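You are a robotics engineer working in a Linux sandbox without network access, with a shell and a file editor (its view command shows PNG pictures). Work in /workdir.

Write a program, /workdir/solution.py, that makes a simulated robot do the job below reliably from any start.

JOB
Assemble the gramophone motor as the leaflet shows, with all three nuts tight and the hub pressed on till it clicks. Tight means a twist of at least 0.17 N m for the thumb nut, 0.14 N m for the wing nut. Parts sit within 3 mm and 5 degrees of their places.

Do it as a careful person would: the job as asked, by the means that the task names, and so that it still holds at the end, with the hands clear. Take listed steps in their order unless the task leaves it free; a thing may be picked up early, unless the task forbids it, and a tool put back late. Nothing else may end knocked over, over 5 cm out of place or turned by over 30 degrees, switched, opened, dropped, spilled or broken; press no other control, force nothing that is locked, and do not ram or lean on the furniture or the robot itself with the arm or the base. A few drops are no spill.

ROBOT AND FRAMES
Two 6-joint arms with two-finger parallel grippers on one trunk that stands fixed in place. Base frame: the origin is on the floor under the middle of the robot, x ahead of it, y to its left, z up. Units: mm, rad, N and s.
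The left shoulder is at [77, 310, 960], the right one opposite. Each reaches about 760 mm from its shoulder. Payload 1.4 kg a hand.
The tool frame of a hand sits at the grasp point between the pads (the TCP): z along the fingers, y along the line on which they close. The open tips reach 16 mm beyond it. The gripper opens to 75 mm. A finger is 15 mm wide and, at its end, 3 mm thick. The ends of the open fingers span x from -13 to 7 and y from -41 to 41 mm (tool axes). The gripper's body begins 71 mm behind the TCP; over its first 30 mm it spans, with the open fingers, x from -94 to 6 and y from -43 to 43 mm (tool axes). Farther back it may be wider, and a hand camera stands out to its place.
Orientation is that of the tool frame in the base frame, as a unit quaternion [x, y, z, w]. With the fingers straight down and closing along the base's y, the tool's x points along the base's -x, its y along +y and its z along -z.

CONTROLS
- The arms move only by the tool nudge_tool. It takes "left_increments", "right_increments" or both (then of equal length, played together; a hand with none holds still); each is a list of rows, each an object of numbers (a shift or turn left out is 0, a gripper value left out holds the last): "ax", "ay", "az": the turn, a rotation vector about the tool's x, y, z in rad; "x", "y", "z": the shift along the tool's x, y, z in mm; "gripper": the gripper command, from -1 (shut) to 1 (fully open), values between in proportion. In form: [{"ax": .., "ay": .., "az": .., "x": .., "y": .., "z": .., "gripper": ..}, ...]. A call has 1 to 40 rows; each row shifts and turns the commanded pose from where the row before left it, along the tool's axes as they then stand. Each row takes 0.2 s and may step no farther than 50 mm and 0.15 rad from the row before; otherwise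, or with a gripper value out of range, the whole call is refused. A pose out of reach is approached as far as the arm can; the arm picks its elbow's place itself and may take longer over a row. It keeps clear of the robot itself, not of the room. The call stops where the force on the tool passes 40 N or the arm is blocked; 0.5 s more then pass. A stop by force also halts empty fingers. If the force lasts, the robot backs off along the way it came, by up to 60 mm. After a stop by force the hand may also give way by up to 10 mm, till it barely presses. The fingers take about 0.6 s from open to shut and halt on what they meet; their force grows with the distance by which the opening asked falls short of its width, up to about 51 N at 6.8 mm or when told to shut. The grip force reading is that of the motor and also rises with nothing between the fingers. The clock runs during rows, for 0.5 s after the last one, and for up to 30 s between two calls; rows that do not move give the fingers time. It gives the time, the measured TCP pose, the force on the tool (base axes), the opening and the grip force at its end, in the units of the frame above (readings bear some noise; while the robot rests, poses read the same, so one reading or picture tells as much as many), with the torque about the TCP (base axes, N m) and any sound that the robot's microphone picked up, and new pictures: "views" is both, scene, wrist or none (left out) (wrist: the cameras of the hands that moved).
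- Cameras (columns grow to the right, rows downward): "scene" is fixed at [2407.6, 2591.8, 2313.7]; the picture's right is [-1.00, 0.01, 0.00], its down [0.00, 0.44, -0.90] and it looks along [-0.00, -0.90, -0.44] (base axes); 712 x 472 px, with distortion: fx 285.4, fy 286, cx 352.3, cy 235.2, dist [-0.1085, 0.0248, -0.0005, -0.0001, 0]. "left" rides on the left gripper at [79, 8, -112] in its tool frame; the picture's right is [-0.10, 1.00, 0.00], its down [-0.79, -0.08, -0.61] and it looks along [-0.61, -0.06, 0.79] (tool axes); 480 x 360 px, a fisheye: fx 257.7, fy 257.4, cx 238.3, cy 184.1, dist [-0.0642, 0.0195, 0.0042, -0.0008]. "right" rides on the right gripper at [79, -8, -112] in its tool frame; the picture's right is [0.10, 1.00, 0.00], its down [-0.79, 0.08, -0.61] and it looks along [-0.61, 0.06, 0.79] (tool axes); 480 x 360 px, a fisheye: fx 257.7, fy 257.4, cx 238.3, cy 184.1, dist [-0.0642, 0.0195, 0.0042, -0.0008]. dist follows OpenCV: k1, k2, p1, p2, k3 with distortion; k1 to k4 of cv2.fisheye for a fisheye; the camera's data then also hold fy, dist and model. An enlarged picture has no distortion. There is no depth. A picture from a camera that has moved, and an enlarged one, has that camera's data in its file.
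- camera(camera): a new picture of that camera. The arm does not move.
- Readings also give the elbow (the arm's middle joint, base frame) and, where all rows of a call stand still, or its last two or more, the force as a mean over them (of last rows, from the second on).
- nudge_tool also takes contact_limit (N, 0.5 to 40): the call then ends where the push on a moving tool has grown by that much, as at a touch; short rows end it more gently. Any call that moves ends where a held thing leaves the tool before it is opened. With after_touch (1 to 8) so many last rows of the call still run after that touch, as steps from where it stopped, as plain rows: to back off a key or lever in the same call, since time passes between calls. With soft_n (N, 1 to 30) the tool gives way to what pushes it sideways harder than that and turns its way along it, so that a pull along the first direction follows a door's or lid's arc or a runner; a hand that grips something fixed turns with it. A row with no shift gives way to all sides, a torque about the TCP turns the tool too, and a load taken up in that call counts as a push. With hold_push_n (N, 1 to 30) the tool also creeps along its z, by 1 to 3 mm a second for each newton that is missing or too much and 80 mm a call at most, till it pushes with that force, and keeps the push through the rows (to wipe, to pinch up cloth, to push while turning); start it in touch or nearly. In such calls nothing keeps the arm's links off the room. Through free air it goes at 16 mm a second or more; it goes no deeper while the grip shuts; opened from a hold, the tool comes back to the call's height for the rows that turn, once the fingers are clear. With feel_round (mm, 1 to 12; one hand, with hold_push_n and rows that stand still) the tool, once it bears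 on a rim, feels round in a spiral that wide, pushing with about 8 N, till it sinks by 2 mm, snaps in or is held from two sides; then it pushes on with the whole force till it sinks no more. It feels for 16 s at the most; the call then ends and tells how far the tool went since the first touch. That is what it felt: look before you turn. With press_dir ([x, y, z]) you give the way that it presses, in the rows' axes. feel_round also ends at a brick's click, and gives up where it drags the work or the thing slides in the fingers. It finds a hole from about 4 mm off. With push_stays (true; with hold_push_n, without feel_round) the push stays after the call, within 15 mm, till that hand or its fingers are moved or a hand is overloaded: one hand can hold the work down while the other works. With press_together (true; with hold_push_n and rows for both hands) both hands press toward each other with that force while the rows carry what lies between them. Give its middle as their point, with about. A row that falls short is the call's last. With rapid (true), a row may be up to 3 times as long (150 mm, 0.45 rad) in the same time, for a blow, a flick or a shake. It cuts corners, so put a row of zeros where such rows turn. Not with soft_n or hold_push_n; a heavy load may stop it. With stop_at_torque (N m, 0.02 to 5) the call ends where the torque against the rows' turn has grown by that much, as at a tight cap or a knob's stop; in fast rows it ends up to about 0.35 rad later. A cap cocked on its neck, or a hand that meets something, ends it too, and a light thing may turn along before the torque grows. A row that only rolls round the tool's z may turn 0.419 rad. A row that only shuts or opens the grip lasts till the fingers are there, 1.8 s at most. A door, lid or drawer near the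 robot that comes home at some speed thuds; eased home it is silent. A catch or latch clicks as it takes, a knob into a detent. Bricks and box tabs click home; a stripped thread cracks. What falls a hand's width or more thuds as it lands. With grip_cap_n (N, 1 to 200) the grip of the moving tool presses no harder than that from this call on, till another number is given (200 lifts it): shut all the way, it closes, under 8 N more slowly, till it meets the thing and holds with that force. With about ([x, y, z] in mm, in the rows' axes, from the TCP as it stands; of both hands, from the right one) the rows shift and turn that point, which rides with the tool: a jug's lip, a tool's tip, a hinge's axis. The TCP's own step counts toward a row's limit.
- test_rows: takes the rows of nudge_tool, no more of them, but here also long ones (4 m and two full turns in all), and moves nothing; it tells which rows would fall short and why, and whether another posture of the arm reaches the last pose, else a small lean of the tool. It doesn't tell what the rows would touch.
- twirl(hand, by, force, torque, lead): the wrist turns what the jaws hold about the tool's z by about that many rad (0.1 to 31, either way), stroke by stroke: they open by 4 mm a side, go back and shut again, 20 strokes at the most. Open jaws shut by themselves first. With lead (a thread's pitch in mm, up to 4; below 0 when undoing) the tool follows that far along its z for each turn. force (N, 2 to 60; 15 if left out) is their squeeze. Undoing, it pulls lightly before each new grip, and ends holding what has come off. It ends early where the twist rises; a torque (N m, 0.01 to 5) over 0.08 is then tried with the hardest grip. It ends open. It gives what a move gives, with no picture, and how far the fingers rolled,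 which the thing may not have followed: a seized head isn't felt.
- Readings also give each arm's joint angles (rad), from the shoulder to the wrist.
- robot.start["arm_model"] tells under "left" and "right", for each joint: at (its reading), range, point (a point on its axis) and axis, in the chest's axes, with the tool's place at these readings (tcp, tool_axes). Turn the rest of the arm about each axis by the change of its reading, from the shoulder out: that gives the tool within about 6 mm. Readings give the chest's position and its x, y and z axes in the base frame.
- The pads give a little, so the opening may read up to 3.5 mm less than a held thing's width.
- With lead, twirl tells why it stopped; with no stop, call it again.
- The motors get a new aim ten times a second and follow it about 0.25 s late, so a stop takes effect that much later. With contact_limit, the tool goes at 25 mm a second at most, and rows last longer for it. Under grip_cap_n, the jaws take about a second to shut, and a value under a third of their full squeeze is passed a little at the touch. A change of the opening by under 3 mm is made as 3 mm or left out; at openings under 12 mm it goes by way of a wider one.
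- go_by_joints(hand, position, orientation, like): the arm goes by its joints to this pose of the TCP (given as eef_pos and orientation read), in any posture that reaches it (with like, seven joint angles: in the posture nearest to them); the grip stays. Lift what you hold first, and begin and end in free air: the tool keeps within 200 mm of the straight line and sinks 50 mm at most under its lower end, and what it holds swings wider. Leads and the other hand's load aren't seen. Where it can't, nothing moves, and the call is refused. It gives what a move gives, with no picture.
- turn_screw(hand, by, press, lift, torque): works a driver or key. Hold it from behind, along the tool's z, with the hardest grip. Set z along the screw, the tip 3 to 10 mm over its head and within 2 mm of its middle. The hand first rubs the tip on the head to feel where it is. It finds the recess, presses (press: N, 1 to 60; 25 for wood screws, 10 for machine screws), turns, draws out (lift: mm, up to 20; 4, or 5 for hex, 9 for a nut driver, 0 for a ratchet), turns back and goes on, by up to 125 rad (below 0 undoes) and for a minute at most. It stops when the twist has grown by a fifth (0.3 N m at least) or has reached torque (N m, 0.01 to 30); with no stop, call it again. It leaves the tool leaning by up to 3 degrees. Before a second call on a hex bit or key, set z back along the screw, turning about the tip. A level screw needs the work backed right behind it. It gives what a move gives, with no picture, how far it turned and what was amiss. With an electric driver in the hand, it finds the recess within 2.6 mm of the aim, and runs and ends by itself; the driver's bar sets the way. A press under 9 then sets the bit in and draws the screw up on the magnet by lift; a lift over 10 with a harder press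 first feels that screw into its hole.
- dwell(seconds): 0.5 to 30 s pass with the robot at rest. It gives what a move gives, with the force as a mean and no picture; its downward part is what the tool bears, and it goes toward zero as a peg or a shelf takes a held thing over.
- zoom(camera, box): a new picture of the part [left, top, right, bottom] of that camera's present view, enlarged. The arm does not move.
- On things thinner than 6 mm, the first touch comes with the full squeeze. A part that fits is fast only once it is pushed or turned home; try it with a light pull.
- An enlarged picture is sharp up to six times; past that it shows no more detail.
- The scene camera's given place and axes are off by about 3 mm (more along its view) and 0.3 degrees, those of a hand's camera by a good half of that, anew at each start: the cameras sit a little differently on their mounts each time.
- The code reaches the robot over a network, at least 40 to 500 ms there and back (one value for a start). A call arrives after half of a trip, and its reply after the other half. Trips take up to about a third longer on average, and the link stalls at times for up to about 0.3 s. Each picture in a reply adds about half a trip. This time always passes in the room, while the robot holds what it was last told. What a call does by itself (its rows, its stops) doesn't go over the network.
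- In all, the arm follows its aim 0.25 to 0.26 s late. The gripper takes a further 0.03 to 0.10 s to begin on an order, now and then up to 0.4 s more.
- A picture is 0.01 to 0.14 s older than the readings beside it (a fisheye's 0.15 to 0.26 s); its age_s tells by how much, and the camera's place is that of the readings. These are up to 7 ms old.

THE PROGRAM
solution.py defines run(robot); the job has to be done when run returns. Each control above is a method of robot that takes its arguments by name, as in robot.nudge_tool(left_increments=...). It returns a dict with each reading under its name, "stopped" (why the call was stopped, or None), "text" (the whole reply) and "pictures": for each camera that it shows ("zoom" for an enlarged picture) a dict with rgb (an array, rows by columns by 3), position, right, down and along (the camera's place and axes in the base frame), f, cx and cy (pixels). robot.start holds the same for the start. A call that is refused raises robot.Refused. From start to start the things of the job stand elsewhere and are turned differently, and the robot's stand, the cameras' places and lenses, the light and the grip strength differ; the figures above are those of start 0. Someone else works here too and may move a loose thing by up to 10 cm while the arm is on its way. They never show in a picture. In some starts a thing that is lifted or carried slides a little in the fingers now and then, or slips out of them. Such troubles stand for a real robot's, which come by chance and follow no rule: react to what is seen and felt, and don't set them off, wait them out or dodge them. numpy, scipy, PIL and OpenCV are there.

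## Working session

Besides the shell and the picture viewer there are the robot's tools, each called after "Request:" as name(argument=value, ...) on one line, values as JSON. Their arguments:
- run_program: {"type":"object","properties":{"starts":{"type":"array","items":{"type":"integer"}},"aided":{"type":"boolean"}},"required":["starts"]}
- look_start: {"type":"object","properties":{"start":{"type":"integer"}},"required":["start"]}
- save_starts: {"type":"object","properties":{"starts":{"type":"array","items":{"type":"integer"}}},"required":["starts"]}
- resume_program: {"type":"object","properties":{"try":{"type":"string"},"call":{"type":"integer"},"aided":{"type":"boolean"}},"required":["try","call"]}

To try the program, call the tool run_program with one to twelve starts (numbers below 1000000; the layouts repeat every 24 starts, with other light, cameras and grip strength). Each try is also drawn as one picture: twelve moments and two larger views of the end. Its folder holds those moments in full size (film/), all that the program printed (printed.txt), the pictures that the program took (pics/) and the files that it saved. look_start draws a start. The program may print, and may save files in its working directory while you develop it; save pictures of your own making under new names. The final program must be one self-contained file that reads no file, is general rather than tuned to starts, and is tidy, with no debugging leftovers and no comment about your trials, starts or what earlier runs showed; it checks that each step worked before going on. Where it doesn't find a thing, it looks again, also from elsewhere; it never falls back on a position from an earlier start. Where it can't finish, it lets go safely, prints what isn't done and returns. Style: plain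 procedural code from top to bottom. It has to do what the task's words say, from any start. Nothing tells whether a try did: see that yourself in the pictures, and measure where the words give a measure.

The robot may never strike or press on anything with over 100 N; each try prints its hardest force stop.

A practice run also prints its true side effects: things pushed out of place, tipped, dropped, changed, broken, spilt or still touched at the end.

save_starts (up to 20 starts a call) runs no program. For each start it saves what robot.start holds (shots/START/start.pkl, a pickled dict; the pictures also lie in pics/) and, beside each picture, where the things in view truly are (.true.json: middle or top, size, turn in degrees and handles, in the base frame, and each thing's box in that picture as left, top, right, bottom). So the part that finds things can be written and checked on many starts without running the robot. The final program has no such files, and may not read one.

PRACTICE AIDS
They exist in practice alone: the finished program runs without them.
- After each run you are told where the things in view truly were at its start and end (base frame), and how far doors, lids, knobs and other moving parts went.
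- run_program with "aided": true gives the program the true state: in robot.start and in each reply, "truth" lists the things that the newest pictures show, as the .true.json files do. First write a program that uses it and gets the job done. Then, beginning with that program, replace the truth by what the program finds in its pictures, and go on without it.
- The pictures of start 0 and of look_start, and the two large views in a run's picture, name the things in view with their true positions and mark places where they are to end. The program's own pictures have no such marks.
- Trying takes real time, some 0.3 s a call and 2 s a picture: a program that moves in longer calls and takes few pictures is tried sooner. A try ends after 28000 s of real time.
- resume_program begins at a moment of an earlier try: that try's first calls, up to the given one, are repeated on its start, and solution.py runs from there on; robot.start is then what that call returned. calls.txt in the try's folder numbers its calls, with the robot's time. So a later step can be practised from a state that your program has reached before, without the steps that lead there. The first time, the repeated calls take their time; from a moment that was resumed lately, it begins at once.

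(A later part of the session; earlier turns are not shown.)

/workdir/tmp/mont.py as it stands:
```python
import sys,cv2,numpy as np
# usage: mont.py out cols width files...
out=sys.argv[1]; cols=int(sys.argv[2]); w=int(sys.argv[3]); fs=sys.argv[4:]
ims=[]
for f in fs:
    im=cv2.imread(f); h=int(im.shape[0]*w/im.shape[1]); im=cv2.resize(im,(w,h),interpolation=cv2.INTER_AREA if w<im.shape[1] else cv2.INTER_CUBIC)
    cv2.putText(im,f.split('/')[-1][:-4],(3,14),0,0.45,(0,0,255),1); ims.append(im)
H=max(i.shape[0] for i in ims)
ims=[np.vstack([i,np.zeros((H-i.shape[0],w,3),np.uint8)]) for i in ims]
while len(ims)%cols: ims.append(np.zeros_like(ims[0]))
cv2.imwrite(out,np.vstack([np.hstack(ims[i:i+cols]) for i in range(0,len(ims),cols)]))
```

Request:
run_program(starts=[1], aided=true)

```text
start 1: the program ran to its end; ended at 94 s after 90 calls; force stops 0; side effects: none; picture: runs/005_start1/film.png
truly, at the start (base frame, mm): spring barrel middle [664.0, 239.0, 756.0], turned 113.0 degrees; second wheel middle [570.0, -220.0, 788.0], turned -90.0 degrees; turntable spindle middle [570.0, -370.0, 805.0], turned -90.0 degrees; governor middle [570.0, -300.0, 789.0], turned -90.0 degrees; speed brake middle [497.0, -360.0, 790.0], turned -90.0 degrees; pillar middle [490.0, -235.0, 791.0], turned -90.0 degrees; pillar middle [490.0, -295.0, 791.0], turned -90.0 degrees; motor bridge middle [475.0, 233.0, 771.0], turned -90.0 degrees; pawl middle [361.0, 141.0, 757.0], turned 121.0 degrees; ratchet wheel middle [558.0, 176.0, 756.0], turned 27.0 degrees; thumb nut middle [344.0, -198.0, 759.0], turned -60.0 degrees; thumb nut middle [367.0, 208.0, 759.0], turned -106.0 degrees; wing nut middle [314.0, -77.0, 750.0], turned -179.0 degrees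; turntable hub middle [615.0, 6.0, 768.0], turned -164.0 degrees; bridge rest middle [475.0, 233.0, 757.0], turned -90.0 degrees; peg board middle [530.0, -295.0, 767.0], turned -90.0 degrees
truly, at the end (base frame, mm): spring barrel middle [664.0, 239.0, 756.0], turned 113.0 degrees; second wheel middle [570.0, -220.0, 788.0], turned -90.0 degrees; turntable spindle middle [570.0, -370.0, 805.0], turned -90.0 degrees; governor middle [570.0, -300.0, 789.0], turned -90.0 degrees; speed brake middle [497.0, -360.0, 790.0], turned -90.0 degrees; pillar middle [490.0, -235.0, 791.0], turned -90.0 degrees; pillar middle [490.0, -295.0, 791.0], turned -90.0 degrees; motor bridge middle [475.0, 233.0, 771.0], turned -90.0 degrees; pawl middle [361.0, 141.0, 757.0], turned 121.0 degrees; ratchet wheel middle [558.0, 176.0, 756.0], turned 27.0 degrees; thumb nut middle [344.0, -198.0, 759.0], turned -60.0 degrees; thumb nut middle [367.0, 208.0, 759.0], turned -106.0 degrees; wing nut middle [314.0, -77.0, 750.0], turned -179.0 degrees; turntable hub middle [615.0, 6.0, 768.0], turned -164.0 degrees; bridge rest middle [475.0, 233.0, 757.0], turned -90.0 degrees; motor bed middle [465.0, -35.0, 804.0], turned -90.0 degrees
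574, 0.288] None
z1 86.3 [454.9, 171.2, 944.9] [0.34 0.23 0.23] [-1.8, 0.4, -0.8] [0.286, 0.803, 0.0, 0.841, 1.503, 1.574, 0.29] None
z1 87.4 [454.9, 171.2, 945.0] [0.34 0.23 0.11] [-0.3, 0.4, 0.7] [0.286, 0.803, 0.0, 0.841, 1.503, 1.574, 0.288] None
x10 88.4 [445.7, 172.3, 942.5] [0.34 0.34 0.11] [5.1, -1.4, 1.1] [0.29, 0.747, 0.0, 0.949, 1.452, 1.574, 0.291] None
x-10 89.4 [456.2, 171.0, 945.8] [ 0.11 -0.34  0.23] [-3.7, 1.5, -2.0] [0.286, 0.796, 0.0, 0.852, 1.491, 1.574, 0.29] None
x-10 90.5 [464.4, 170.6, 943.6] [ 0.23 -0.11  0.23] [-6.2, 2.5, -1.4] [0.281, 0.859, 0.0, 0.747, 1.536, 1.574, 0.284] None
x10 91.5 [457.4, 172.7, 940.8] [0.34 0.34 0.23] [9.0, -3.0, 2.0] [0.281, 0.815, 0.0, 0.838, 1.497, 1.574, 0.284] None
left hand would fall short: row 1 (row 1: joint 4 at its end (1 is at the shoulder); short by 291.0 mm and 0.0 rad; no clear posture reaches the last pose from here)
0.43 times; it has an f, cx and cy of its own {'position': array([ 378.7,  178.9, 1055.4]), 'right': array([0.0961, 0.9954, 0.0063]), 'down': array([ 0.7921, -0.0804,  0.6052]), 'along': array([ 0.6028, -0.0531, -0.7961]), 'f': 111.9, 'cx': 239.8, 'cy': 239.8, 'age_s': 0.209, 'rgb': (480, 480, 3)}
1.63 times; it has an f, cx and cy of its own {'position': array([ 378.7,  178.9, 1055.4]), 'right': array([0.0961, 0.9954, 0.0063]), 'down': array([ 0.7921, -0.0804,  0.6052]), 'along': array([ 0.6028, -0.0531, -0.7961]), 'f': 420.2, 'cx': 235.7, 'cy': 313.3, 'age_s': 0.232, 'rgb': (480, 480, 3)}
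5.38 times; it has an f, cx and cy of its own {'position': array([ 378.7,  178.9, 1055.4]), 'right': array([0.0961, 0.9954, 0.0063]), 'down': array([ 0.7921, -0.0804,  0.6052]), 'along': array([ 0.6028, -0.0531, -0.7961]), 'f': 1385.8, 'cx': 229.2, 'cy': 790.1, 'age_s': 0.236, 'rgb': (480, 480, 3)}
1.37 times; it has an f, cx and cy of its own {'position': array([ 378.7,  178.9, 1055.4]), 'right': array([0.0961, 0.9954, 0.0063]), 'down': array([ 0.7921, -0.0804,  0.6052]), 'along': array([ 0.6028, -0.0531, -0.7961]), 'f': 353.8, 'cx': 641.6, 'cy': 193.4, 'age_s': 0.205, 'rgb': (480, 480, 3)}
taken {'position': array([ 378.7,  178.9, 1055.4]), 'right': array([0.0961, 0.9954, 0.0063]), 'down': array([ 0.7921, -0.0804,  0.6052]), 'along': array([ 0.6028, -0.0531, -0.7961]), 'f': 257.7, 'cx': 238.3, 'cy': 184.1, 'fy': 257.4, 'dist': array([-0.0642,  0.0195,  0.0042, -0.0008]), 'model': 'fisheye', 'age_s': 0.215, 'rgb': (360, 480, 3)}
dict_keys(['stopped', 'text', 'taken', 'truth', 'pictures'])
```

```bash
cd /workdir; ls runs; cat runs/005*/printed.txt | cut -c1-420
```

```text
002_start1
004_start1
005_start1
start 0.0 [275.6, 441.7, 991.4] [ 0.69 -0.11  0.23] [0.2, 0.5, 0.3] [-0.496, 0.082, 0.0, 1.693, 1.358, 1.58, -0.492] None
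zero 0.9 [275.4, 441.9, 991.4] [ 0.69 -0.11  0.23] [-0.2, 0.0, 0.0] [-0.496, 0.082, 0.0, 1.693, 1.358, 1.58, -0.492] None
clock: 0.9
left_eef_pos: [275.4, 441.9, 991.4]
left_orientation: [-0.002, 1.0, 0.006, 0.001]
left_ft_force: [-0.2, 0.0, 0.0]
left_mean force: [-0.09, -0.15, -0.19]
left_wrist_torque: [0.01, -0.02, -0.02]
left_finger_gap: 75.0
left_gripper_force: 0.1
left_joint angles: [-0.496, 0.082, 0.0, 1.693, 1.358, 1.58, -0.492]
left_elbow: [97.0, 320.1, 1223.1]
right_eef_pos: [246.7, -481.2, 1028.9]
right_orientation: [0.0, 1.0, -0.006, 0.002]
right_ft_force: [-0.6, 0.2, 0.2]
right_mean force: [-0.17, -0.12, -0.18]
right_wrist_torque: [0.02, 0.0, -0.02]
right_finger_gap: 75.0
right_gripper_force: 0.0
right_joint angles: [-0.661, 0.086, 0.0, 1.539, 1.504, 1.578, -0.661]
right_elbow: [93.9, -326.0, 1223.0]
left joints allow a turn about the tool's z of: [1.571, -2.618]
chest position: [0.1, -0.0, 960.0]
chest axes: [[1.0, 0.0, 0.0], [0.0, 1.0, 0.0], [0.0, 0.0, 1.0]]
head pan, tilt: [0.072, 0.998]
{'stopped': None, 'clock': 0.9, 'left_eef_pos': [275.4, 441.9, 991.4], 'left_orientation': [-0.002, 1.0, 0.006, 0.001], 'left_ft_force': [-0.2, 0.0, 0.0], 'left_mean force': [-0.09, -0.15, -0.19], 'left_wrist_torque': [0.01, -0.02, -0.02], 'left_finger_gap': 75.0, 'left_gripper_force': 0.1, 'left_joint angles': [-0.496, 0.082, 0.0, 1.693, 1.358, 1.58, -0.492], 'left_elbow': [97.0, 320.1, 1223.1], 'right_eef_pos': [24
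zero 1.9 [275.4, 441.9, 991.4] [ 0.69 -0.11  0.23] [0.1, -1.3, -0.7] [-0.496, 0.082, 0.0, 1.693, 1.358, 1.58, -0.492] None
move 4.6 [452.6, 170.4, 943.5] [ 0.11 -0.11  0.  ] [-8.4, 3.2, -3.3] [0.29, 0.778, 0.0, 0.888, 1.471, 1.573, 0.29] None
dwell 6.4 [452.9, 170.8, 943.6] [ 0.11 -0.23  0.  ] [-2.7, 0.1, -0.1] [0.288, 0.777, 0.0, 0.89, 1.471, 1.574, 0.288] None
dwell 9.3 [452.9, 170.8, 943.6] [ 0.11 -0.23  0.  ] [-2.0, 1.2, -1.5] [0.288, 0.777, 0.0, 0.89, 1.471, 1.574, 0.288] None
zero 10.3 [452.9, 170.8, 943.6] [ 0.11 -0.23  0.  ] [-2.7, 0.3, -1.4] [0.288, 0.777, 0.0, 0.89, 1.471, 1.574, 0.288] None
zero 11.3 [452.9, 170.8, 943.6] [ 0.11 -0.23  0.  ] [-2.8, 0.4, -1.0] [0.288, 0.777, 0.0, 0.89, 1.471, 1.574, 0.288] None
zero 12.3 [452.9, 170.8, 943.6] [ 0.11 -0.23  0.  ] [-1.8, 1.5, -1.4] [0.288, 0.777, 0.0, 0.89, 1.471, 1.574, 0.288] None
x1 13.4 [452.9, 170.8, 943.6] [ 0.11 -0.23  0.  ] [-2.4, 1.4, -0.8] [0.288, 0.777, 0.0, 0.89, 1.471, 1.574, 0.288] None
x1 14.4 [452.8, 170.7, 943.7] [ 0.11 -0.23  0.  ] [-1.5, -0.5, 0.3] [0.29, 0.777, 0.0, 0.89, 1.471, 1.574, 0.288] None
x1 15.6 [452.4, 171.5, 943.5] [ 0.11 -0.23  0.  ] [8.6, -1.9, 3.0] [0.288, 0.777, 0.0, 0.894, 1.47, 1.574, 0.288] None
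x1 16.7 [451.7, 171.5, 942.4] [0.23 0.11 0.  ] [0.6, -0.1, 0.1] [0.288, 0.777, 0.0, 0.899, 1.47, 1.574, 0.288] None
x1 17.8 [451.3, 171.8, 942.1] [0.34 0.23 0.  ] [2.5, 0.0, 0.6] [0.288, 0.777, 0.0, 0.901, 1.47, 1.574, 0.288] None
x1 18.8 [449.3, 172.2, 941.1] [0.34 0.34 0.  ] [1.4, -0.7, 0.7] [0.288, 0.768, 0.0, 0.92, 1.463, 1.574, 0.288] None
x1 19.8 [448.2, 172.1, 941.4] [0.34 0.34 0.  ] [6.5, -1.7, 1.2] [0.29, 0.761, 0.0, 0.929, 1.459, 1.574, 0.29] None
x1 20.9 [447.6, 172.2, 942.1] [0.34 0.34 0.  ] [1.4, -1.7, 0.4] [0.29, 0.759, 0.0, 0.93, 1.459, 1.574, 0.29] None
x-1 21.9 [448.9, 172.0, 943.6] [0.23 0.11 0.  ] [-0.6, 0.3, -0.3] [0.288, 0.759, 0.0, 0.922, 1.463, 1.574, 0.288] None
x-1 23.0 [449.0, 172.0, 943.7] [0.23 0.11 0.  ] [-1.7, -0.6, 0.1] [0.288, 0.759, 0.0, 0.922, 1.463, 1.574, 0.288] None
x-1 24.0 [450.4, 171.6, 946.0] [ 0.11 -0.23  0.  ] [-2.1, 1.0, -0.2] [0.288, 0.764, 0.0, 0.906, 1.47, 1.574, 0.288] None
x-1 25.0 [450.6, 171.5, 945.3] [ 0.23 -0.11  0.  ] [-2.1, -0.9, -2.1] [0.288, 0.766, 0.0, 0.904, 1.47, 1.574, 0.288] None
x-1 26.1 [452.2, 171.9, 945.8] [ 0.23 -0.11  0.11] [-4.6, 1.7, -1.9] [0.286, 0.777, 0.0, 0.883, 1.48, 1.574, 0.288] None
x-1 27.1 [452.3, 171.7, 945.9] [ 0.11 -0.23  0.11] [-2.5, -0.3, -0.6] [0.288, 0.777, 0.0, 0.883, 1.48, 1.574, 0.288] None
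x-1 28.1 [454.8, 171.8, 946.2] [ 0.23 -0.23  0.23] [-6.5, 2.3, -1.9] [0.284, 0.791, 0.0, 0.857, 1.491, 1.574, 0.288] None
x-1 29.2 [456.0, 171.4, 945.5] [ 0.23 -0.23  0.23] [-1.9, -0.2, -0.8] [0.284, 0.798, 0.0, 0.846, 1.494, 1.574, 0.288] None
x-1 30.2 [456.1, 171.2, 945.5] [ 0.11 -0.23  0.23] [-1.0, 0.8, 0.1] [0.286, 0.798, 0.0, 0.848, 1.494, 1.574, 0.288] None
x-1 31.2 [456.8, 171.0, 945.1] [ 0.23 -0.23  0.23] [-6.6, 1.9, -3.3] [0.286, 0.805, 0.0, 0.836, 1.499, 1.574, 0.288] None
x-1 32.3 [458.5, 170.8, 945.6] [ 0.11 -0.23  0.23] [-2.7, 1.0, -0.2] [0.284, 0.813, 0.0, 0.82, 1.504, 1.574, 0.288] None
x-1 33.3 [459.3, 171.7, 945.7] [ 0.23 -0.23  0.23] [-3.2, 1.3, -1.3] [0.283, 0.82, 0.0, 0.806, 1.513, 1.574, 0.286] None
x1 34.4 [458.7, 172.0, 944.4] [0.23 0.   0.23] [8.2, -3.2, 2.0] [0.283, 0.819, 0.0, 0.817, 1.508, 1.574, 0.286] None
x1 35.5 [456.9, 170.7, 941.9] [0.34 0.46 0.  ] [-5.2, 1.9, -2.4] [0.286, 0.819, 0.0, 0.827, 1.504, 1.574, 0.288] None
x1 36.5 [457.0, 171.7, 942.0] [0.34 0.46 0.23] [1.8, -1.1, 1.0] [0.284, 0.817, 0.0, 0.829, 1.503, 1.574, 0.286] None
x1 37.6 [456.1, 171.9, 941.2] [0.34 0.46 0.11] [4.8, -1.6, 1.5] [0.284, 0.808, 0.0, 0.848, 1.492, 1.574, 0.286] None
y1 38.6 [456.0, 172.0, 941.0] [0.34 0.46 0.11] [2.4, -0.4, 0.5] [0.284, 0.81, 0.0, 0.848, 1.494, 1.574, 0.286] None
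y1 39.6 [455.5, 173.7, 941.3] [0.34 0.46 0.23] [0.6, 0.1, -0.7] [0.281, 0.803, 0.0, 0.855, 1.491, 1.574, 0.283] None
y1 40.6 [455.5, 175.3, 941.6] [0.34 0.34 0.23] [2.4, -1.0, 0.6] [0.278, 0.798, 0.0, 0.866, 1.485, 1.574, 0.281] None
y1 41.7 [455.7, 176.1, 941.2] [0.34 0.46 0.23] [2.9, -0.1, 0.6] [0.276, 0.798, 0.0, 0.866, 1.485, 1.574, 0.279] None
y1 42.7 [455.7, 176.0, 941.2] [0.34 0.46 0.23] [2.5, -1.0, 0.7] [0.276, 0.798, 0.0, 0.866, 1.485, 1.574, 0.279] None
y1 43.8 [455.8, 178.0, 941.4] [0.34 0.46 0.23] [1.5, -2.3, -1.8] [0.272, 0.798, 0.0, 0.867, 1.485, 1.574, 0.276] None
y1 44.8 [455.8, 177.7, 941.0] [0.34 0.46 0.23] [1.6, -0.8, -0.8] [0.272, 0.798, 0.0, 0.867, 1.485, 1.574, 0.276] None
y1 45.8 [455.9, 178.6, 941.3] [0.34 0.46 0.23] [-2.2, 1.2, -1.3] [0.271, 0.796, 0.0, 0.869, 1.485, 1.574, 0.274] None
y-1 46.9 [456.0, 178.2, 941.4] [0.34 0.34 0.23] [0.5, -0.8, 0.2] [0.272, 0.796, 0.0, 0.869, 1.485, 1.574, 0.274] None
y-1 47.9 [455.9, 178.0, 941.4] [0.34 0.34 0.11] [0.4, -0.2, -0.7] [0.272, 0.796, 0.0, 0.869, 1.485, 1.574, 0.274] None
y-1 48.9 [455.4, 177.2, 940.9] [0.34 0.23 0.11] [1.2, 0.0, 0.4] [0.274, 0.792, 0.0, 0.876, 1.478, 1.574, 0.276] None
y-1 50.0 [455.5, 176.7, 942.4] [0.34 0.23 0.11] [-0.6, 0.7, -0.9] [0.274, 0.792, 0.0, 0.869, 1.484, 1.574, 0.276] None
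y-1 51.0 [456.5, 176.3, 943.8] [ 0.23 -0.11  0.11] [-0.9, -0.8, -0.3] [0.276, 0.794, 0.0, 0.862, 1.485, 1.574, 0.276] None
y-1 52.0 [456.4, 175.2, 944.6] [ 0.23 -0.11  0.  ] [-2.7, 1.1, 0.0] [0.278, 0.794, 0.0, 0.859, 1.487, 1.574, 0.279] None
y-1 53.1 [456.2, 174.5, 945.1] [ 0.23 -0.11  0.  ] [-1.6, 0.6, -0.7] [0.279, 0.794, 0.0, 0.857, 1.491, 1.574, 0.279] None
y-1 54.1 [456.2, 173.7, 944.9] [ 0.23 -0.11  0.  ] [-8.4, 2.7, -2.5] [0.281, 0.799, 0.0, 0.848, 1.494, 1.574, 0.281] None
y-1 55.1 [456.4, 172.0, 945.5] [ 0.23 -0.23  0.  ] [-1.2, 0.8, -0.5] [0.284, 0.799, 0.0, 0.845, 1.494, 1.574, 0.284] None
y-1 56.1 [456.4, 170.5, 946.4] [ 0.11 -0.34  0.  ] [-2.8, 1.2, -0.4] [0.286, 0.801, 0.0, 0.838, 1.497, 1.574, 0.288] None
y-1 57.2 [456.1, 169.6, 946.1] [ 0.11 -0.34  0.  ] [-1.6, 0.7, -1.1] [0.29, 0.801, 0.0, 0.838, 1.497, 1.574, 0.29] None
y-1 58.2 [456.0, 168.5, 945.8] [ 0.11 -0.23  0.11] [-2.2, -0.5, -1.0] [0.291, 0.803, 0.0, 0.838, 1.497, 1.574, 0.293] None
y1 59.2 [456.6, 169.3, 945.6] [ 0.11 -0.23  0.11] [0.1, 0.2, 0.4] [0.29, 0.805, 0.0, 0.834, 1.499, 1.574, 0.291] None
y1 60.3 [456.6, 169.3, 945.6] [ 0.11 -0.23  0.11] [-0.7, 0.4, -0.4] [0.29, 0.805, 0.0, 0.834, 1.499, 1.574, 0.291] None
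y1 61.3 [456.2, 169.5, 944.8] [ 0.23 -0.11  0.23] [0.2, 0.0, 1.1] [0.29, 0.805, 0.0, 0.84, 1.497, 1.574, 0.291] None
y1 62.3 [456.2, 169.5, 944.8] [ 0.23 -0.11  0.23] [-0.2, -0.6, 0.1] [0.29, 0.805, 0.0, 0.84, 1.497, 1.574, 0.291] None
z1 63.4 [455.5, 169.7, 942.8] [0.23 0.11 0.23] [1.1, -0.3, 0.0] [0.288, 0.803, 0.0, 0.85, 1.492, 1.574, 0.291] None
z1 64.5 [455.6, 169.8, 941.2] [0.23 0.11 0.23] [8.9, -2.1, 1.9] [0.29, 0.803, 0.0, 0.857, 1.485, 1.574, 0.291] None
z1 65.5 [455.5, 170.7, 939.7] [0.34 0.34 0.23] [0.5, 0.1, 0.0] [0.288, 0.803, 0.0, 0.862, 1.482, 1.574, 0.291] None
z1 66.5 [455.4, 170.6, 938.8] [0.34 0.34 0.23] [1.5, -1.2, 0.9] [0.288, 0.803, 0.0, 0.867, 1.477, 1.574, 0.291] None
z1 67.6 [455.4, 170.5, 937.5] [0.34 0.34 0.23] [1.9, -1.2, -0.1] [0.288, 0.801, 0.0, 0.874, 1.473, 1.574, 0.291] None
z1 68.7 [455.4, 170.5, 936.6] [0.34 0.34 0.23] [4.9, -2.1, 0.7] [0.288, 0.803, 0.0, 0.878, 1.47, 1.574, 0.291] None
z1 69.7 [455.2, 171.2, 934.5] [0.34 0.34 0.23] [1.8, -1.1, 0.3] [0.286, 0.799, 0.0, 0.89, 1.461, 1.574, 0.29] None
z1 70.7 [455.2, 170.7, 933.6] [0.34 0.34 0.23] [2.1, -1.0, -0.2] [0.288, 0.799, 0.0, 0.894, 1.456, 1.574, 0.29] None
z-1 71.8 [455.1, 171.0, 933.7] [0.34 0.34 0.23] [0.1, -0.4, 0.6] [0.286, 0.799, 0.0, 0.894, 1.457, 1.574, 0.29] None
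z-1 72.8 [455.2, 171.0, 933.7] [0.34 0.34 0.23] [0.4, -0.6, -0.6] [0.286, 0.799, 0.0, 0.894, 1.457, 1.574, 0.29] None
z-1 73.8 [455.4, 171.5, 935.2] [0.34 0.34 0.23] [-7.3, 2.2, -2.9] [0.286, 0.801, 0.0, 0.885, 1.464, 1.574, 0.29] None
z-1 74.9 [455.5, 170.4, 937.1] [0.23 0.23 0.23] [-5.9, 1.4, -2.0] [0.288, 0.801, 0.0, 0.878, 1.47, 1.574, 0.291] None
z-1 75.9 [455.4, 170.9, 937.7] [0.23 0.23 0.23] [1.1, 0.2, -0.1] [0.286, 0.799, 0.0, 0.878, 1.47, 1.574, 0.29] None
z-1 77.0 [455.2, 171.9, 939.2] [0.23 0.23 0.23] [-1.1, -0.1, -0.5] [0.284, 0.799, 0.0, 0.871, 1.478, 1.574, 0.288] None
z-1 78.0 [454.9, 171.3, 940.3] [0.23 0.23 0.23] [3.6, -1.3, 0.2] [0.286, 0.799, 0.0, 0.867, 1.48, 1.574, 0.29] None
z-1 79.0 [455.0, 171.5, 940.1] [0.23 0.23 0.23] [0.1, 0.1, -0.1] [0.286, 0.799, 0.0, 0.867, 1.48, 1.574, 0.288] None
z-1 80.1 [455.0, 171.2, 942.0] [0.23 0.23 0.11] [-6.5, 2.2, -2.7] [0.286, 0.801, 0.0, 0.857, 1.489, 1.574, 0.29] None
z-1 81.1 [454.8, 170.9, 943.1] [0.23 0.23 0.11] [-1.3, -0.7, -0.6] [0.288, 0.799, 0.0, 0.855, 1.492, 1.574, 0.29] None
z-1 82.2 [454.8, 171.6, 945.5] [0.23 0.23 0.23] [-2.1, -0.3, -0.4] [0.286, 0.801, 0.0, 0.845, 1.501, 1.574, 0.288] None
z-1 83.2 [455.5, 171.0, 949.3] [ 0.23 -0.23  0.11] [-1.2, 0.1, -1.1] [0.286, 0.801, 0.0, 0.826, 1.511, 1.574, 0.29] None
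z1 84.2 [456.3, 171.6, 947.8] [ 0.23 -0.11  0.23] [5.8, -1.5, 2.2] [0.284, 0.803, 0.0, 0.829, 1.508, 1.574, 0.288] None
z1 85.3 [456.1, 171.4, 947.5] [ 0.23 -0.11  0.23] [0.8, -0.8, 0.8] [0.286, 0.805, 0.0, 0.829, 1.508, 1.574, 0.288] None
z1 86.3 [454.9, 171.2, 944.9] [0.34 0.23 0.23] [-1.8, 0.4, -0.8] [0.286, 0.803, 0.0, 0.841, 1.503, 1.574, 0.29] None
z1 87.4 [454.9, 171.2, 945.0] [0.34 0.23 0.11] [-0.3, 0.4, 0.7] [0.286, 0.803, 0.0, 0.841, 1.503, 1.574, 0.288] None
x10 88.4 [445.7, 172.3, 942.5] [0.34 0.34 0.11] [5.1, -1.4, 1.1] [0.29, 0.747, 0.0, 0.949, 1.452, 1.574, 0.291] None
x-10 89.4 [456.2, 171.0, 945.8] [ 0.11 -0.34  0.23] [-3.7, 1.5, -2.0] [0.286, 0.796, 0.0, 0.852, 1.491, 1.574, 0.29] None
x-10 90.5 [464.4, 170.6, 943.6] [ 0.23 -0.11  0.23] [-6.2, 2.5, -1.4] [0.281, 0.859, 0.0, 0.747, 1.536, 1.574, 0.284] None
x10 91.5 [457.4, 172.7, 940.8] [0.34 0.34 0.23] [9.0, -3.0, 2.0] [0.281, 0.815, 0.0, 0.838, 1.497, 1.574, 0.284] None
left hand would fall short: row 1 (row 1: joint 4 at its end (1 is at the shoulder); short by 291.0 mm and 0.0 rad; no clear posture reaches the last pose from here)
0.43 times; it has an f, cx and cy of its own {'position': array([ 378.7,  178.9, 1055.4]), 'right': array([0.0961, 0.9954, 0.0063]), 'down': array([ 0.7921, -0.0804,  0.6052]), 'along': array([ 0.6028, -0.0531, -0.7961]), 'f': 111.9, 'cx': 239.8, 'cy': 239.8, 'age_s': 0.209, 'rgb': (480, 480, 3)}
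1.63 times; it has an f, cx and cy of its own {'position': array([ 378.7,  178.9, 1055.4]), 'right': array([0.0961, 0.9954, 0.0063]), 'down': array([ 0.7921, -0.0804,  0.6052]), 'along': array([ 0.6028, -0.0531, -0.7961]), 'f': 420.2, 'cx': 235.7, 'cy': 313.3, 'age_s': 0.232, 'rgb': (480, 480, 3)}
5.38 times; it has an f, cx and cy of its own {'position': array([ 378.7,  178.9, 1055.4]), 'right': array([0.0961, 0.9954, 0.0063]), 'down': array([ 0.7921, -0.0804,  0.6052]), 'along': array([ 0.6028, -0.0531, -0.7961]), 'f': 1385.8, 'cx': 229.2, 'cy': 790.1, 'age_s': 0.236, 'rgb': (480, 480, 3)}
1.37 times; it has an f, cx and cy of its own {'position': array([ 378.7,  178.9, 1055.4]), 'right': array([0.0961, 0.9954, 0.0063]), 'down': array([ 0.7921, -0.0804,  0.6052]), 'along': array([ 0.6028, -0.0531, -0.7961]), 'f': 353.8, 'cx': 641.6, 'cy': 193.4, 'age_s': 0.205, 'rgb': (480, 480, 3)}
taken {'position': array([ 378.7,  178.9, 1055.4]), 'right': array([0.0961, 0.9954, 0.0063]), 'down': array([ 0.7921, -0.0804,  0.6052]), 'along': array([ 0.6028, -0.0531, -0.7961]), 'f': 257.7, 'cx': 238.3, 'cy': 184.1, 'fy': 257.4, 'dist': array([-0.0642,  0.0195,  0.0042, -0.0008]), 'model': 'fisheye', 'age_s': 0.215, 'rgb': (360, 480, 3)}
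dict_keys(['stopped', 'text', 'taken', 'truth', 'pictures'])
```

```bash
mkdir -p /workdir/src && cd /workdir && cat > src/base0.py <<'E'
import numpy as np, cv2, pickle, time
from scipy.spatial.transform import Rotation as Rot

SIDE = {'left': 1.0, 'right': -1.0}
WRIST = np.array([-44.0, 0.0, -166.3])
LO = np.array([-2.583, -1.536, 0.035, -1.536, 0.035, -2.059])
HI = np.array([3.019, 2.059, 3.054, 1.536, 3.107, 2.059])
UP = np.array([0, 0, 1.0])

def unit(v):
    v = np.asarray(v, float); return v / np.linalg.norm(v)
def rot(v):
    return cv2.Rodrigues(np.asarray(v, float))[0]
def rotvec(R):
    return Rot.from_matrix(R).as_rotvec()
def pose(R=np.eye(3), p=(0, 0, 0)):
    T = np.eye(4); T[:3, :3] = R; T[:3, 3] = p; return T
def inv(T):
    return pose(T[:3, :3].T, -T[:3, :3].T @ T[:3, 3])
def apply(T, P):
    return np.asarray(P, float) @ T[:3, :3].T + T[:3, 3]
def down(yaw=0.0, tilt=0.0):
    """fingers down, heading yaw (camera behind), fingers leaning forward by tilt"""
    return rot([0, 0, yaw]) @ rot([0, -tilt, 0]) @ np.diag([-1.0, 1, -1])

def fk(hand, q):
    s = SIDE[hand]
    Rz = rot([0, 0, -s * q[0]])
    a, b, c = q[1], q[1] + q[2] - 0.2401, q[1] + q[2] + q[3]
    w = np.array([20 + 264 * np.sin(a) + 252.2 * np.sin(b) + 74 * np.sin(c), 0, 264 * np.cos(a) + 252.2 * np.cos(b) + 74 * np.cos(c)])
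    R = Rz @ rot([0, c, 0]) @ rot([-s * (q[4] - np.pi / 2), 0, 0]) @ rot([0, 0, -s * q[5]])
    return pose(R, Rz @ w + [60, 300 * s, 960] - R @ WRIST)

def ik(hand, T):
    s = SIDE[hand]
    w = apply(T, WRIST) - [60, 300 * s, 960]
    psi = np.arctan2(w[1], w[0])
    R = rot([0, 0, -psi]) @ T[:3, :3]
    c = np.arctan2(R[0, 2], R[2, 2]) % (2 * np.pi)
    yaw = np.arcsin(np.clip(-R[1, 2], -1, 1))
    roll = np.arctan2(R[1, 0], R[1, 1])
    r, z = np.hypot(w[0], w[1]) - 20 - 74 * np.sin(c), w[2] - 74 * np.cos(c)
    k = (r * r + z * z - 264 ** 2 - 252.2 ** 2) / (2 * 264 * 252.2)
    if abs(k) > 1: return None
    e = np.arccos(k)
    a = np.arctan2(r, z) - np.arctan2(252.2 * np.sin(e), 264 + 252.2 * np.cos(e))
    return np.array([-s * psi, a, e + 0.2401, c - a - e - 0.2401, np.pi / 2 - s * yaw, -s * roll])

def slack(hand, T):
    q = ik(hand, T)
    return -1 if q is None else min((q - LO).min(), (HI - q).min(), q[2] - 0.24)

def read_pose(r, hand):
    return pose(Rot.from_quat(r[hand + '_orientation']).as_matrix(), r[hand + '_eef_pos'])
def cam_pose(p):
    R = np.array([p['right'], p['down'], p['along']], float).T
    u, _, vt = np.linalg.svd(R)
    return pose(u @ vt, p['position'])
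def rows_to(A, B, step=30.0, turn=0.12):
    d = B[:3, 3] - A[:3, 3]; w = rotvec(A[:3, :3].T @ B[:3, :3])
    n = max(1, int(np.ceil(max(np.linalg.norm(d) / step, np.linalg.norm(w) / turn))))
    rows = []
    for i in range(n):
        t = (A[:3, :3] @ rot(w * i / n)).T @ d / n
        rows.append(dict(x=float(t[0]), y=float(t[1]), z=float(t[2]), ax=float(w[0] / n), ay=float(w[1] / n), az=float(w[2] / n)))
    return rows
def fisheye(P):
    P = np.atleast_2d(P)
    r = np.hypot(P[:, 0], P[:, 1]) + 1e-9; t = np.arctan2(r, P[:, 2])
    d = t * (1 - 0.0642 * t ** 2 + 0.0195 * t ** 4 + 0.0042 * t ** 6 - 0.0008 * t ** 8)
    return np.c_[238.3 + 257.7 * d * P[:, 0] / r, 184.1 + 257.4 * d * P[:, 1] / r]

G = {}
def setup(robot):
    G['robot'] = robot; G['r'] = robot.start; G['log'] = []
    G['C'] = {'left': pose(np.array([[-.0995, .995, 0], [-.789, -.079, -.609], [-.606, -.0606, .793]]).T, [79, 8, -112]),
              'right': pose(np.array([[.0995, .995, 0], [-.789, .079, -.609], [-.606, .0606, .793]]).T, [79, -8, -112])}
def now(hand): return read_pose(G['r'], hand)
def move(hand, T, grip=None, step=30.0, **kw):
    rows = rows_to(now(hand), T, step)
    if grip is not None: rows[0]['gripper'] = grip
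    for i in range(0, len(rows), 40):
        G['r'] = G['robot'].nudge_tool(**{hand + '_increments': rows[i:i + 40]}, **kw)
        if G['r']['stopped']: print('STOP', G['r']['stopped']); break
    return G['r']
def zoom(hand, box=None, at=None, size=120, tag=''):
    if box is None:
        u, v = fisheye(apply(inv(now(hand) @ G['C'][hand]), at))[0]
        u = np.clip(u, size / 2, 480 - size / 2); v = np.clip(v, size / 2, 360 - size / 2)
        box = [u - size / 2, v - size / 2, u + size / 2, v + size / 2]
    p = G['robot'].zoom(camera=hand, box=[int(round(b)) for b in box])['pictures']['zoom']
    G['log'].append(dict(tag=tag, hand=hand, pic=p, r={k: v for k, v in G['r'].items() if k not in ('pictures', 'text')}, box=box))
    return p
def save(name='log.pkl'):
    pickle.dump(G['log'], open(name, 'wb'))
E
python3 - <<'E'
import sys; sys.path.insert(0,'/workdir/src')
from base0 import *
for s in (0,6,9):
    d=pickle.load(open(f'/workdir/shots/{s}/start.pkl','rb'))
    for h in SIDE:
        m=d['arm_model'][h]; q=np.delete(m['at'],2); T=fk(h,q)
        print(np.round(T[:3,3]-m['tcp']-[0,0,960],2),np.abs(T[:3,:3].T-np.array(m['tool_axes'])).max().round(4),np.abs(ik(h,T)-q).max().round(6))
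        C=inv(pose(np.array(m['tool_axes']).T,np.array(m['tcp'])+d['chest position']))@cam_pose(d['pictures'][h]); print(np.round(C[:3].T,4).tolist())
E
cat > src/exp1.py <<'E'
def run(robot):
    setup(robot)
    d=np.radians
    # right hand shown to the left camera
    move('left',pose(down(d(-80),d(45)),[400,70,930]),grip=1)
    for yaw,g in ((0,1),(0,-1),(90,1),(90,-1),(-90,0)):
        move('right',pose(down(d(yaw),0),[400 if yaw>=0 else 330,-110 if yaw>=0 else -170,880]),grip=g)
        zoom('left',[90,10,390,310],tag=f'hand{yaw}_{g}')
        zoom('left',at=now('right')[:3,3]+[0,0,20],size=130,tag=f'tip{yaw}_{g}')
        if yaw==0: zoom('right',[140,100,340,300],tag=f'own{g}')
    move('left',pose(down(0,0),[330,330,950]),grip=-1)
    for name,p in (('second',[570,-220,790]),('gov',[570,-300,790]),('spindle',[570,-370,800])):
        move('right',pose(down(0,d(25)),[p[0]-60,p[1],p[2]+95]),grip=1)
        zoom('right',at=p,size=150,tag=name)
    move('right',pose(down(0,d(25)),[430,-330,870]),grip=1)
    zoom('right',at=[495,-350,790],size=150,tag='brake')
    zoom('right',at=[490,-295,790],size=150,tag='pillar')
    move('right',pose(down(d(20),d(35)),[400,-90,880]),grip=1)
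    for y in (-135,-95,-60):
        zoom('right',at=[475,y,815],size=150,tag='bed')
    save()
E
cat src/base0.py src/exp1.py > solution.py
```

```text
[-0.06  0.03  0.05] 0.0001 0.0
[[-0.0986, 0.9951, -0.0007], [-0.7872, -0.0784, -0.6116], [-0.6087, -0.0598, 0.7912], [78.8017, 7.0939, -114.0384]]
[-0.07 -0.02 -0.07] 0.0001 0.0
[[0.0963, 0.9953, -0.0009], [-0.7876, 0.0757, -0.6116], [-0.6086, 0.0597, 0.7911], [78.6634, -6.5441, -111.1233]]
[-0.02  0.04  0.01] 0.0001 0.0
[[-0.0979, 0.9952, -0.0004], [-0.7873, -0.0777, -0.6117], [-0.6087, -0.0595, 0.7911], [79.2352, 7.2706, -113.9804]]
[ 0.01  0.02 -0.02] 0.0001 0.0
[[0.0971, 0.9953, -0.0008], [-0.7874, 0.0763, -0.6116], [-0.6087, 0.06, 0.7912], [78.7865, -6.2222, -111.403]]
[-0.06  0.06 -0.01] 0.0001 0.0
[[-0.0968, 0.9953, 0.0013], [-0.788, -0.0758, -0.6109], [-0.608, -0.0601, 0.7917], [78.7389, 7.5125, -114.2932]]
[-0.04  0.06 -0.03] 0.0001 0.0
[[0.0982, 0.9951, 0.001], [-0.7877, 0.0783, -0.611], [-0.6082, 0.0592, 0.7915], [78.7691, -6.2153, -111.5189]]
```

Request:
run_program(starts=[1])

```text
start 1: the program ran to its end; ended at 43 s after 32 calls; force stops 0; side effects: none; picture: runs/006_start1/film.png
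truly, at the start (base frame, mm): spring barrel middle [664.0, 239.0, 756.0], turned 113.0 degrees; second wheel middle [570.0, -220.0, 788.0], turned -90.0 degrees; turntable spindle middle [570.0, -370.0, 805.0], turned -90.0 degrees; governor middle [570.0, -300.0, 789.0], turned -90.0 degrees; speed brake middle [497.0, -360.0, 790.0], turned -90.0 degrees; pillar middle [490.0, -235.0, 791.0], turned -90.0 degrees; pillar middle [490.0, -295.0, 791.0], turned -90.0 degrees; motor bridge middle [475.0, 233.0, 771.0], turned -90.0 degrees; pawl middle [361.0, 141.0, 757.0], turned 121.0 degrees; ratchet wheel middle [558.0, 176.0, 756.0], turned 27.0 degrees; thumb nut middle [344.0, -198.0, 759.0], turned -60.0 degrees; thumb nut middle [367.0, 208.0, 759.0], turned -106.0 degrees; wing nut middle [314.0, -77.0, 750.0], turned -179.0 degrees; turntable hub middle [615.0, 6.0, 768.0], turned -164.0 degrees; bridge rest middle [475.0, 233.0, 757.0], turned -90.0 degrees; peg board middle [530.0, -295.0, 767.0], turned -90.0 degrees
truly, at the end (base frame, mm): spring barrel middle [664.0, 239.0, 756.0], turned 113.0 degrees; second wheel middle [570.0, -220.0, 788.0], turned -90.0 degrees; turntable spindle middle [570.0, -370.0, 805.0], turned -90.0 degrees; governor middle [570.0, -300.0, 789.0], turned -90.0 degrees; speed brake middle [497.0, -360.0, 790.0], turned -90.0 degrees; pillar middle [490.0, -235.0, 791.0], turned -90.0 degrees; pillar middle [490.0, -295.0, 791.0], turned -90.0 degrees; motor bridge middle [475.0, 233.0, 771.0], turned -90.0 degrees; pawl middle [361.0, 141.0, 757.0], turned 121.0 degrees; ratchet wheel middle [558.0, 176.0, 756.0], turned 27.0 degrees; thumb nut middle [344.0, -198.0, 759.0], turned -60.0 degrees; thumb nut middle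 [367.0, 208.0, 759.0], turned -106.0 degrees; wing nut middle [314.0, -77.0, 750.0], turned -179.0 degrees; turntable hub middle [615.0, 6.0, 768.0], turned -164.0 degrees; motor bed middle [465.0, -35.0, 804.0], turned -90.0 degrees; repair board middle [475.0, -35.0, 746.0], turned -90.0 degrees
```

```bash
cd /workdir; ls runs/006_start1 runs/006_start1/pics | tr '\n' ' '; cat runs/006_start1/printed.txt; python3 tmp/mont.py tmp/a.png 4 480 $(ls runs/006_start1/pics/*zoom.png | head -12);  python3 tmp/mont.py tmp/b.png 4 480 $(ls runs/006_start1/pics/*zoom.png | tail -8)
```

```text
runs/006_start1: calls.txt film film.png log.pkl pics printed.txt solution.py  runs/006_start1/pics: 000_left.json 000_left.png 000_right.json 000_right.png 000_scene.json 000_scene.png 004_zoom.json 004_zoom.png 005_zoom.json 005_zoom.png 006_zoom.json 006_zoom.png 008_zoom.json 008_zoom.png 009_zoom.json 009_zoom.png 010_zoom.json 010_zoom.png 013_zoom.json 013_zoom.png 014_zoom.json 014_zoom.png 016_zoom.json 016_zoom.png 017_zoom.json 017_zoom.png 020_zoom.json 020_zoom.png 021_zoom.json 021_zoom.png 025_zoom.json 025_zoom.png 027_zoom.json 027_zoom.png 029_zoom.json 029_zoom.png 032_zoom.json 032_zoom.png 033_zoom.json 033_zoom.png 035_zoom.json 035_zoom.png 036_zoom.json 036_zoom.png 037_zoom.json 037_zoom.png 
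```

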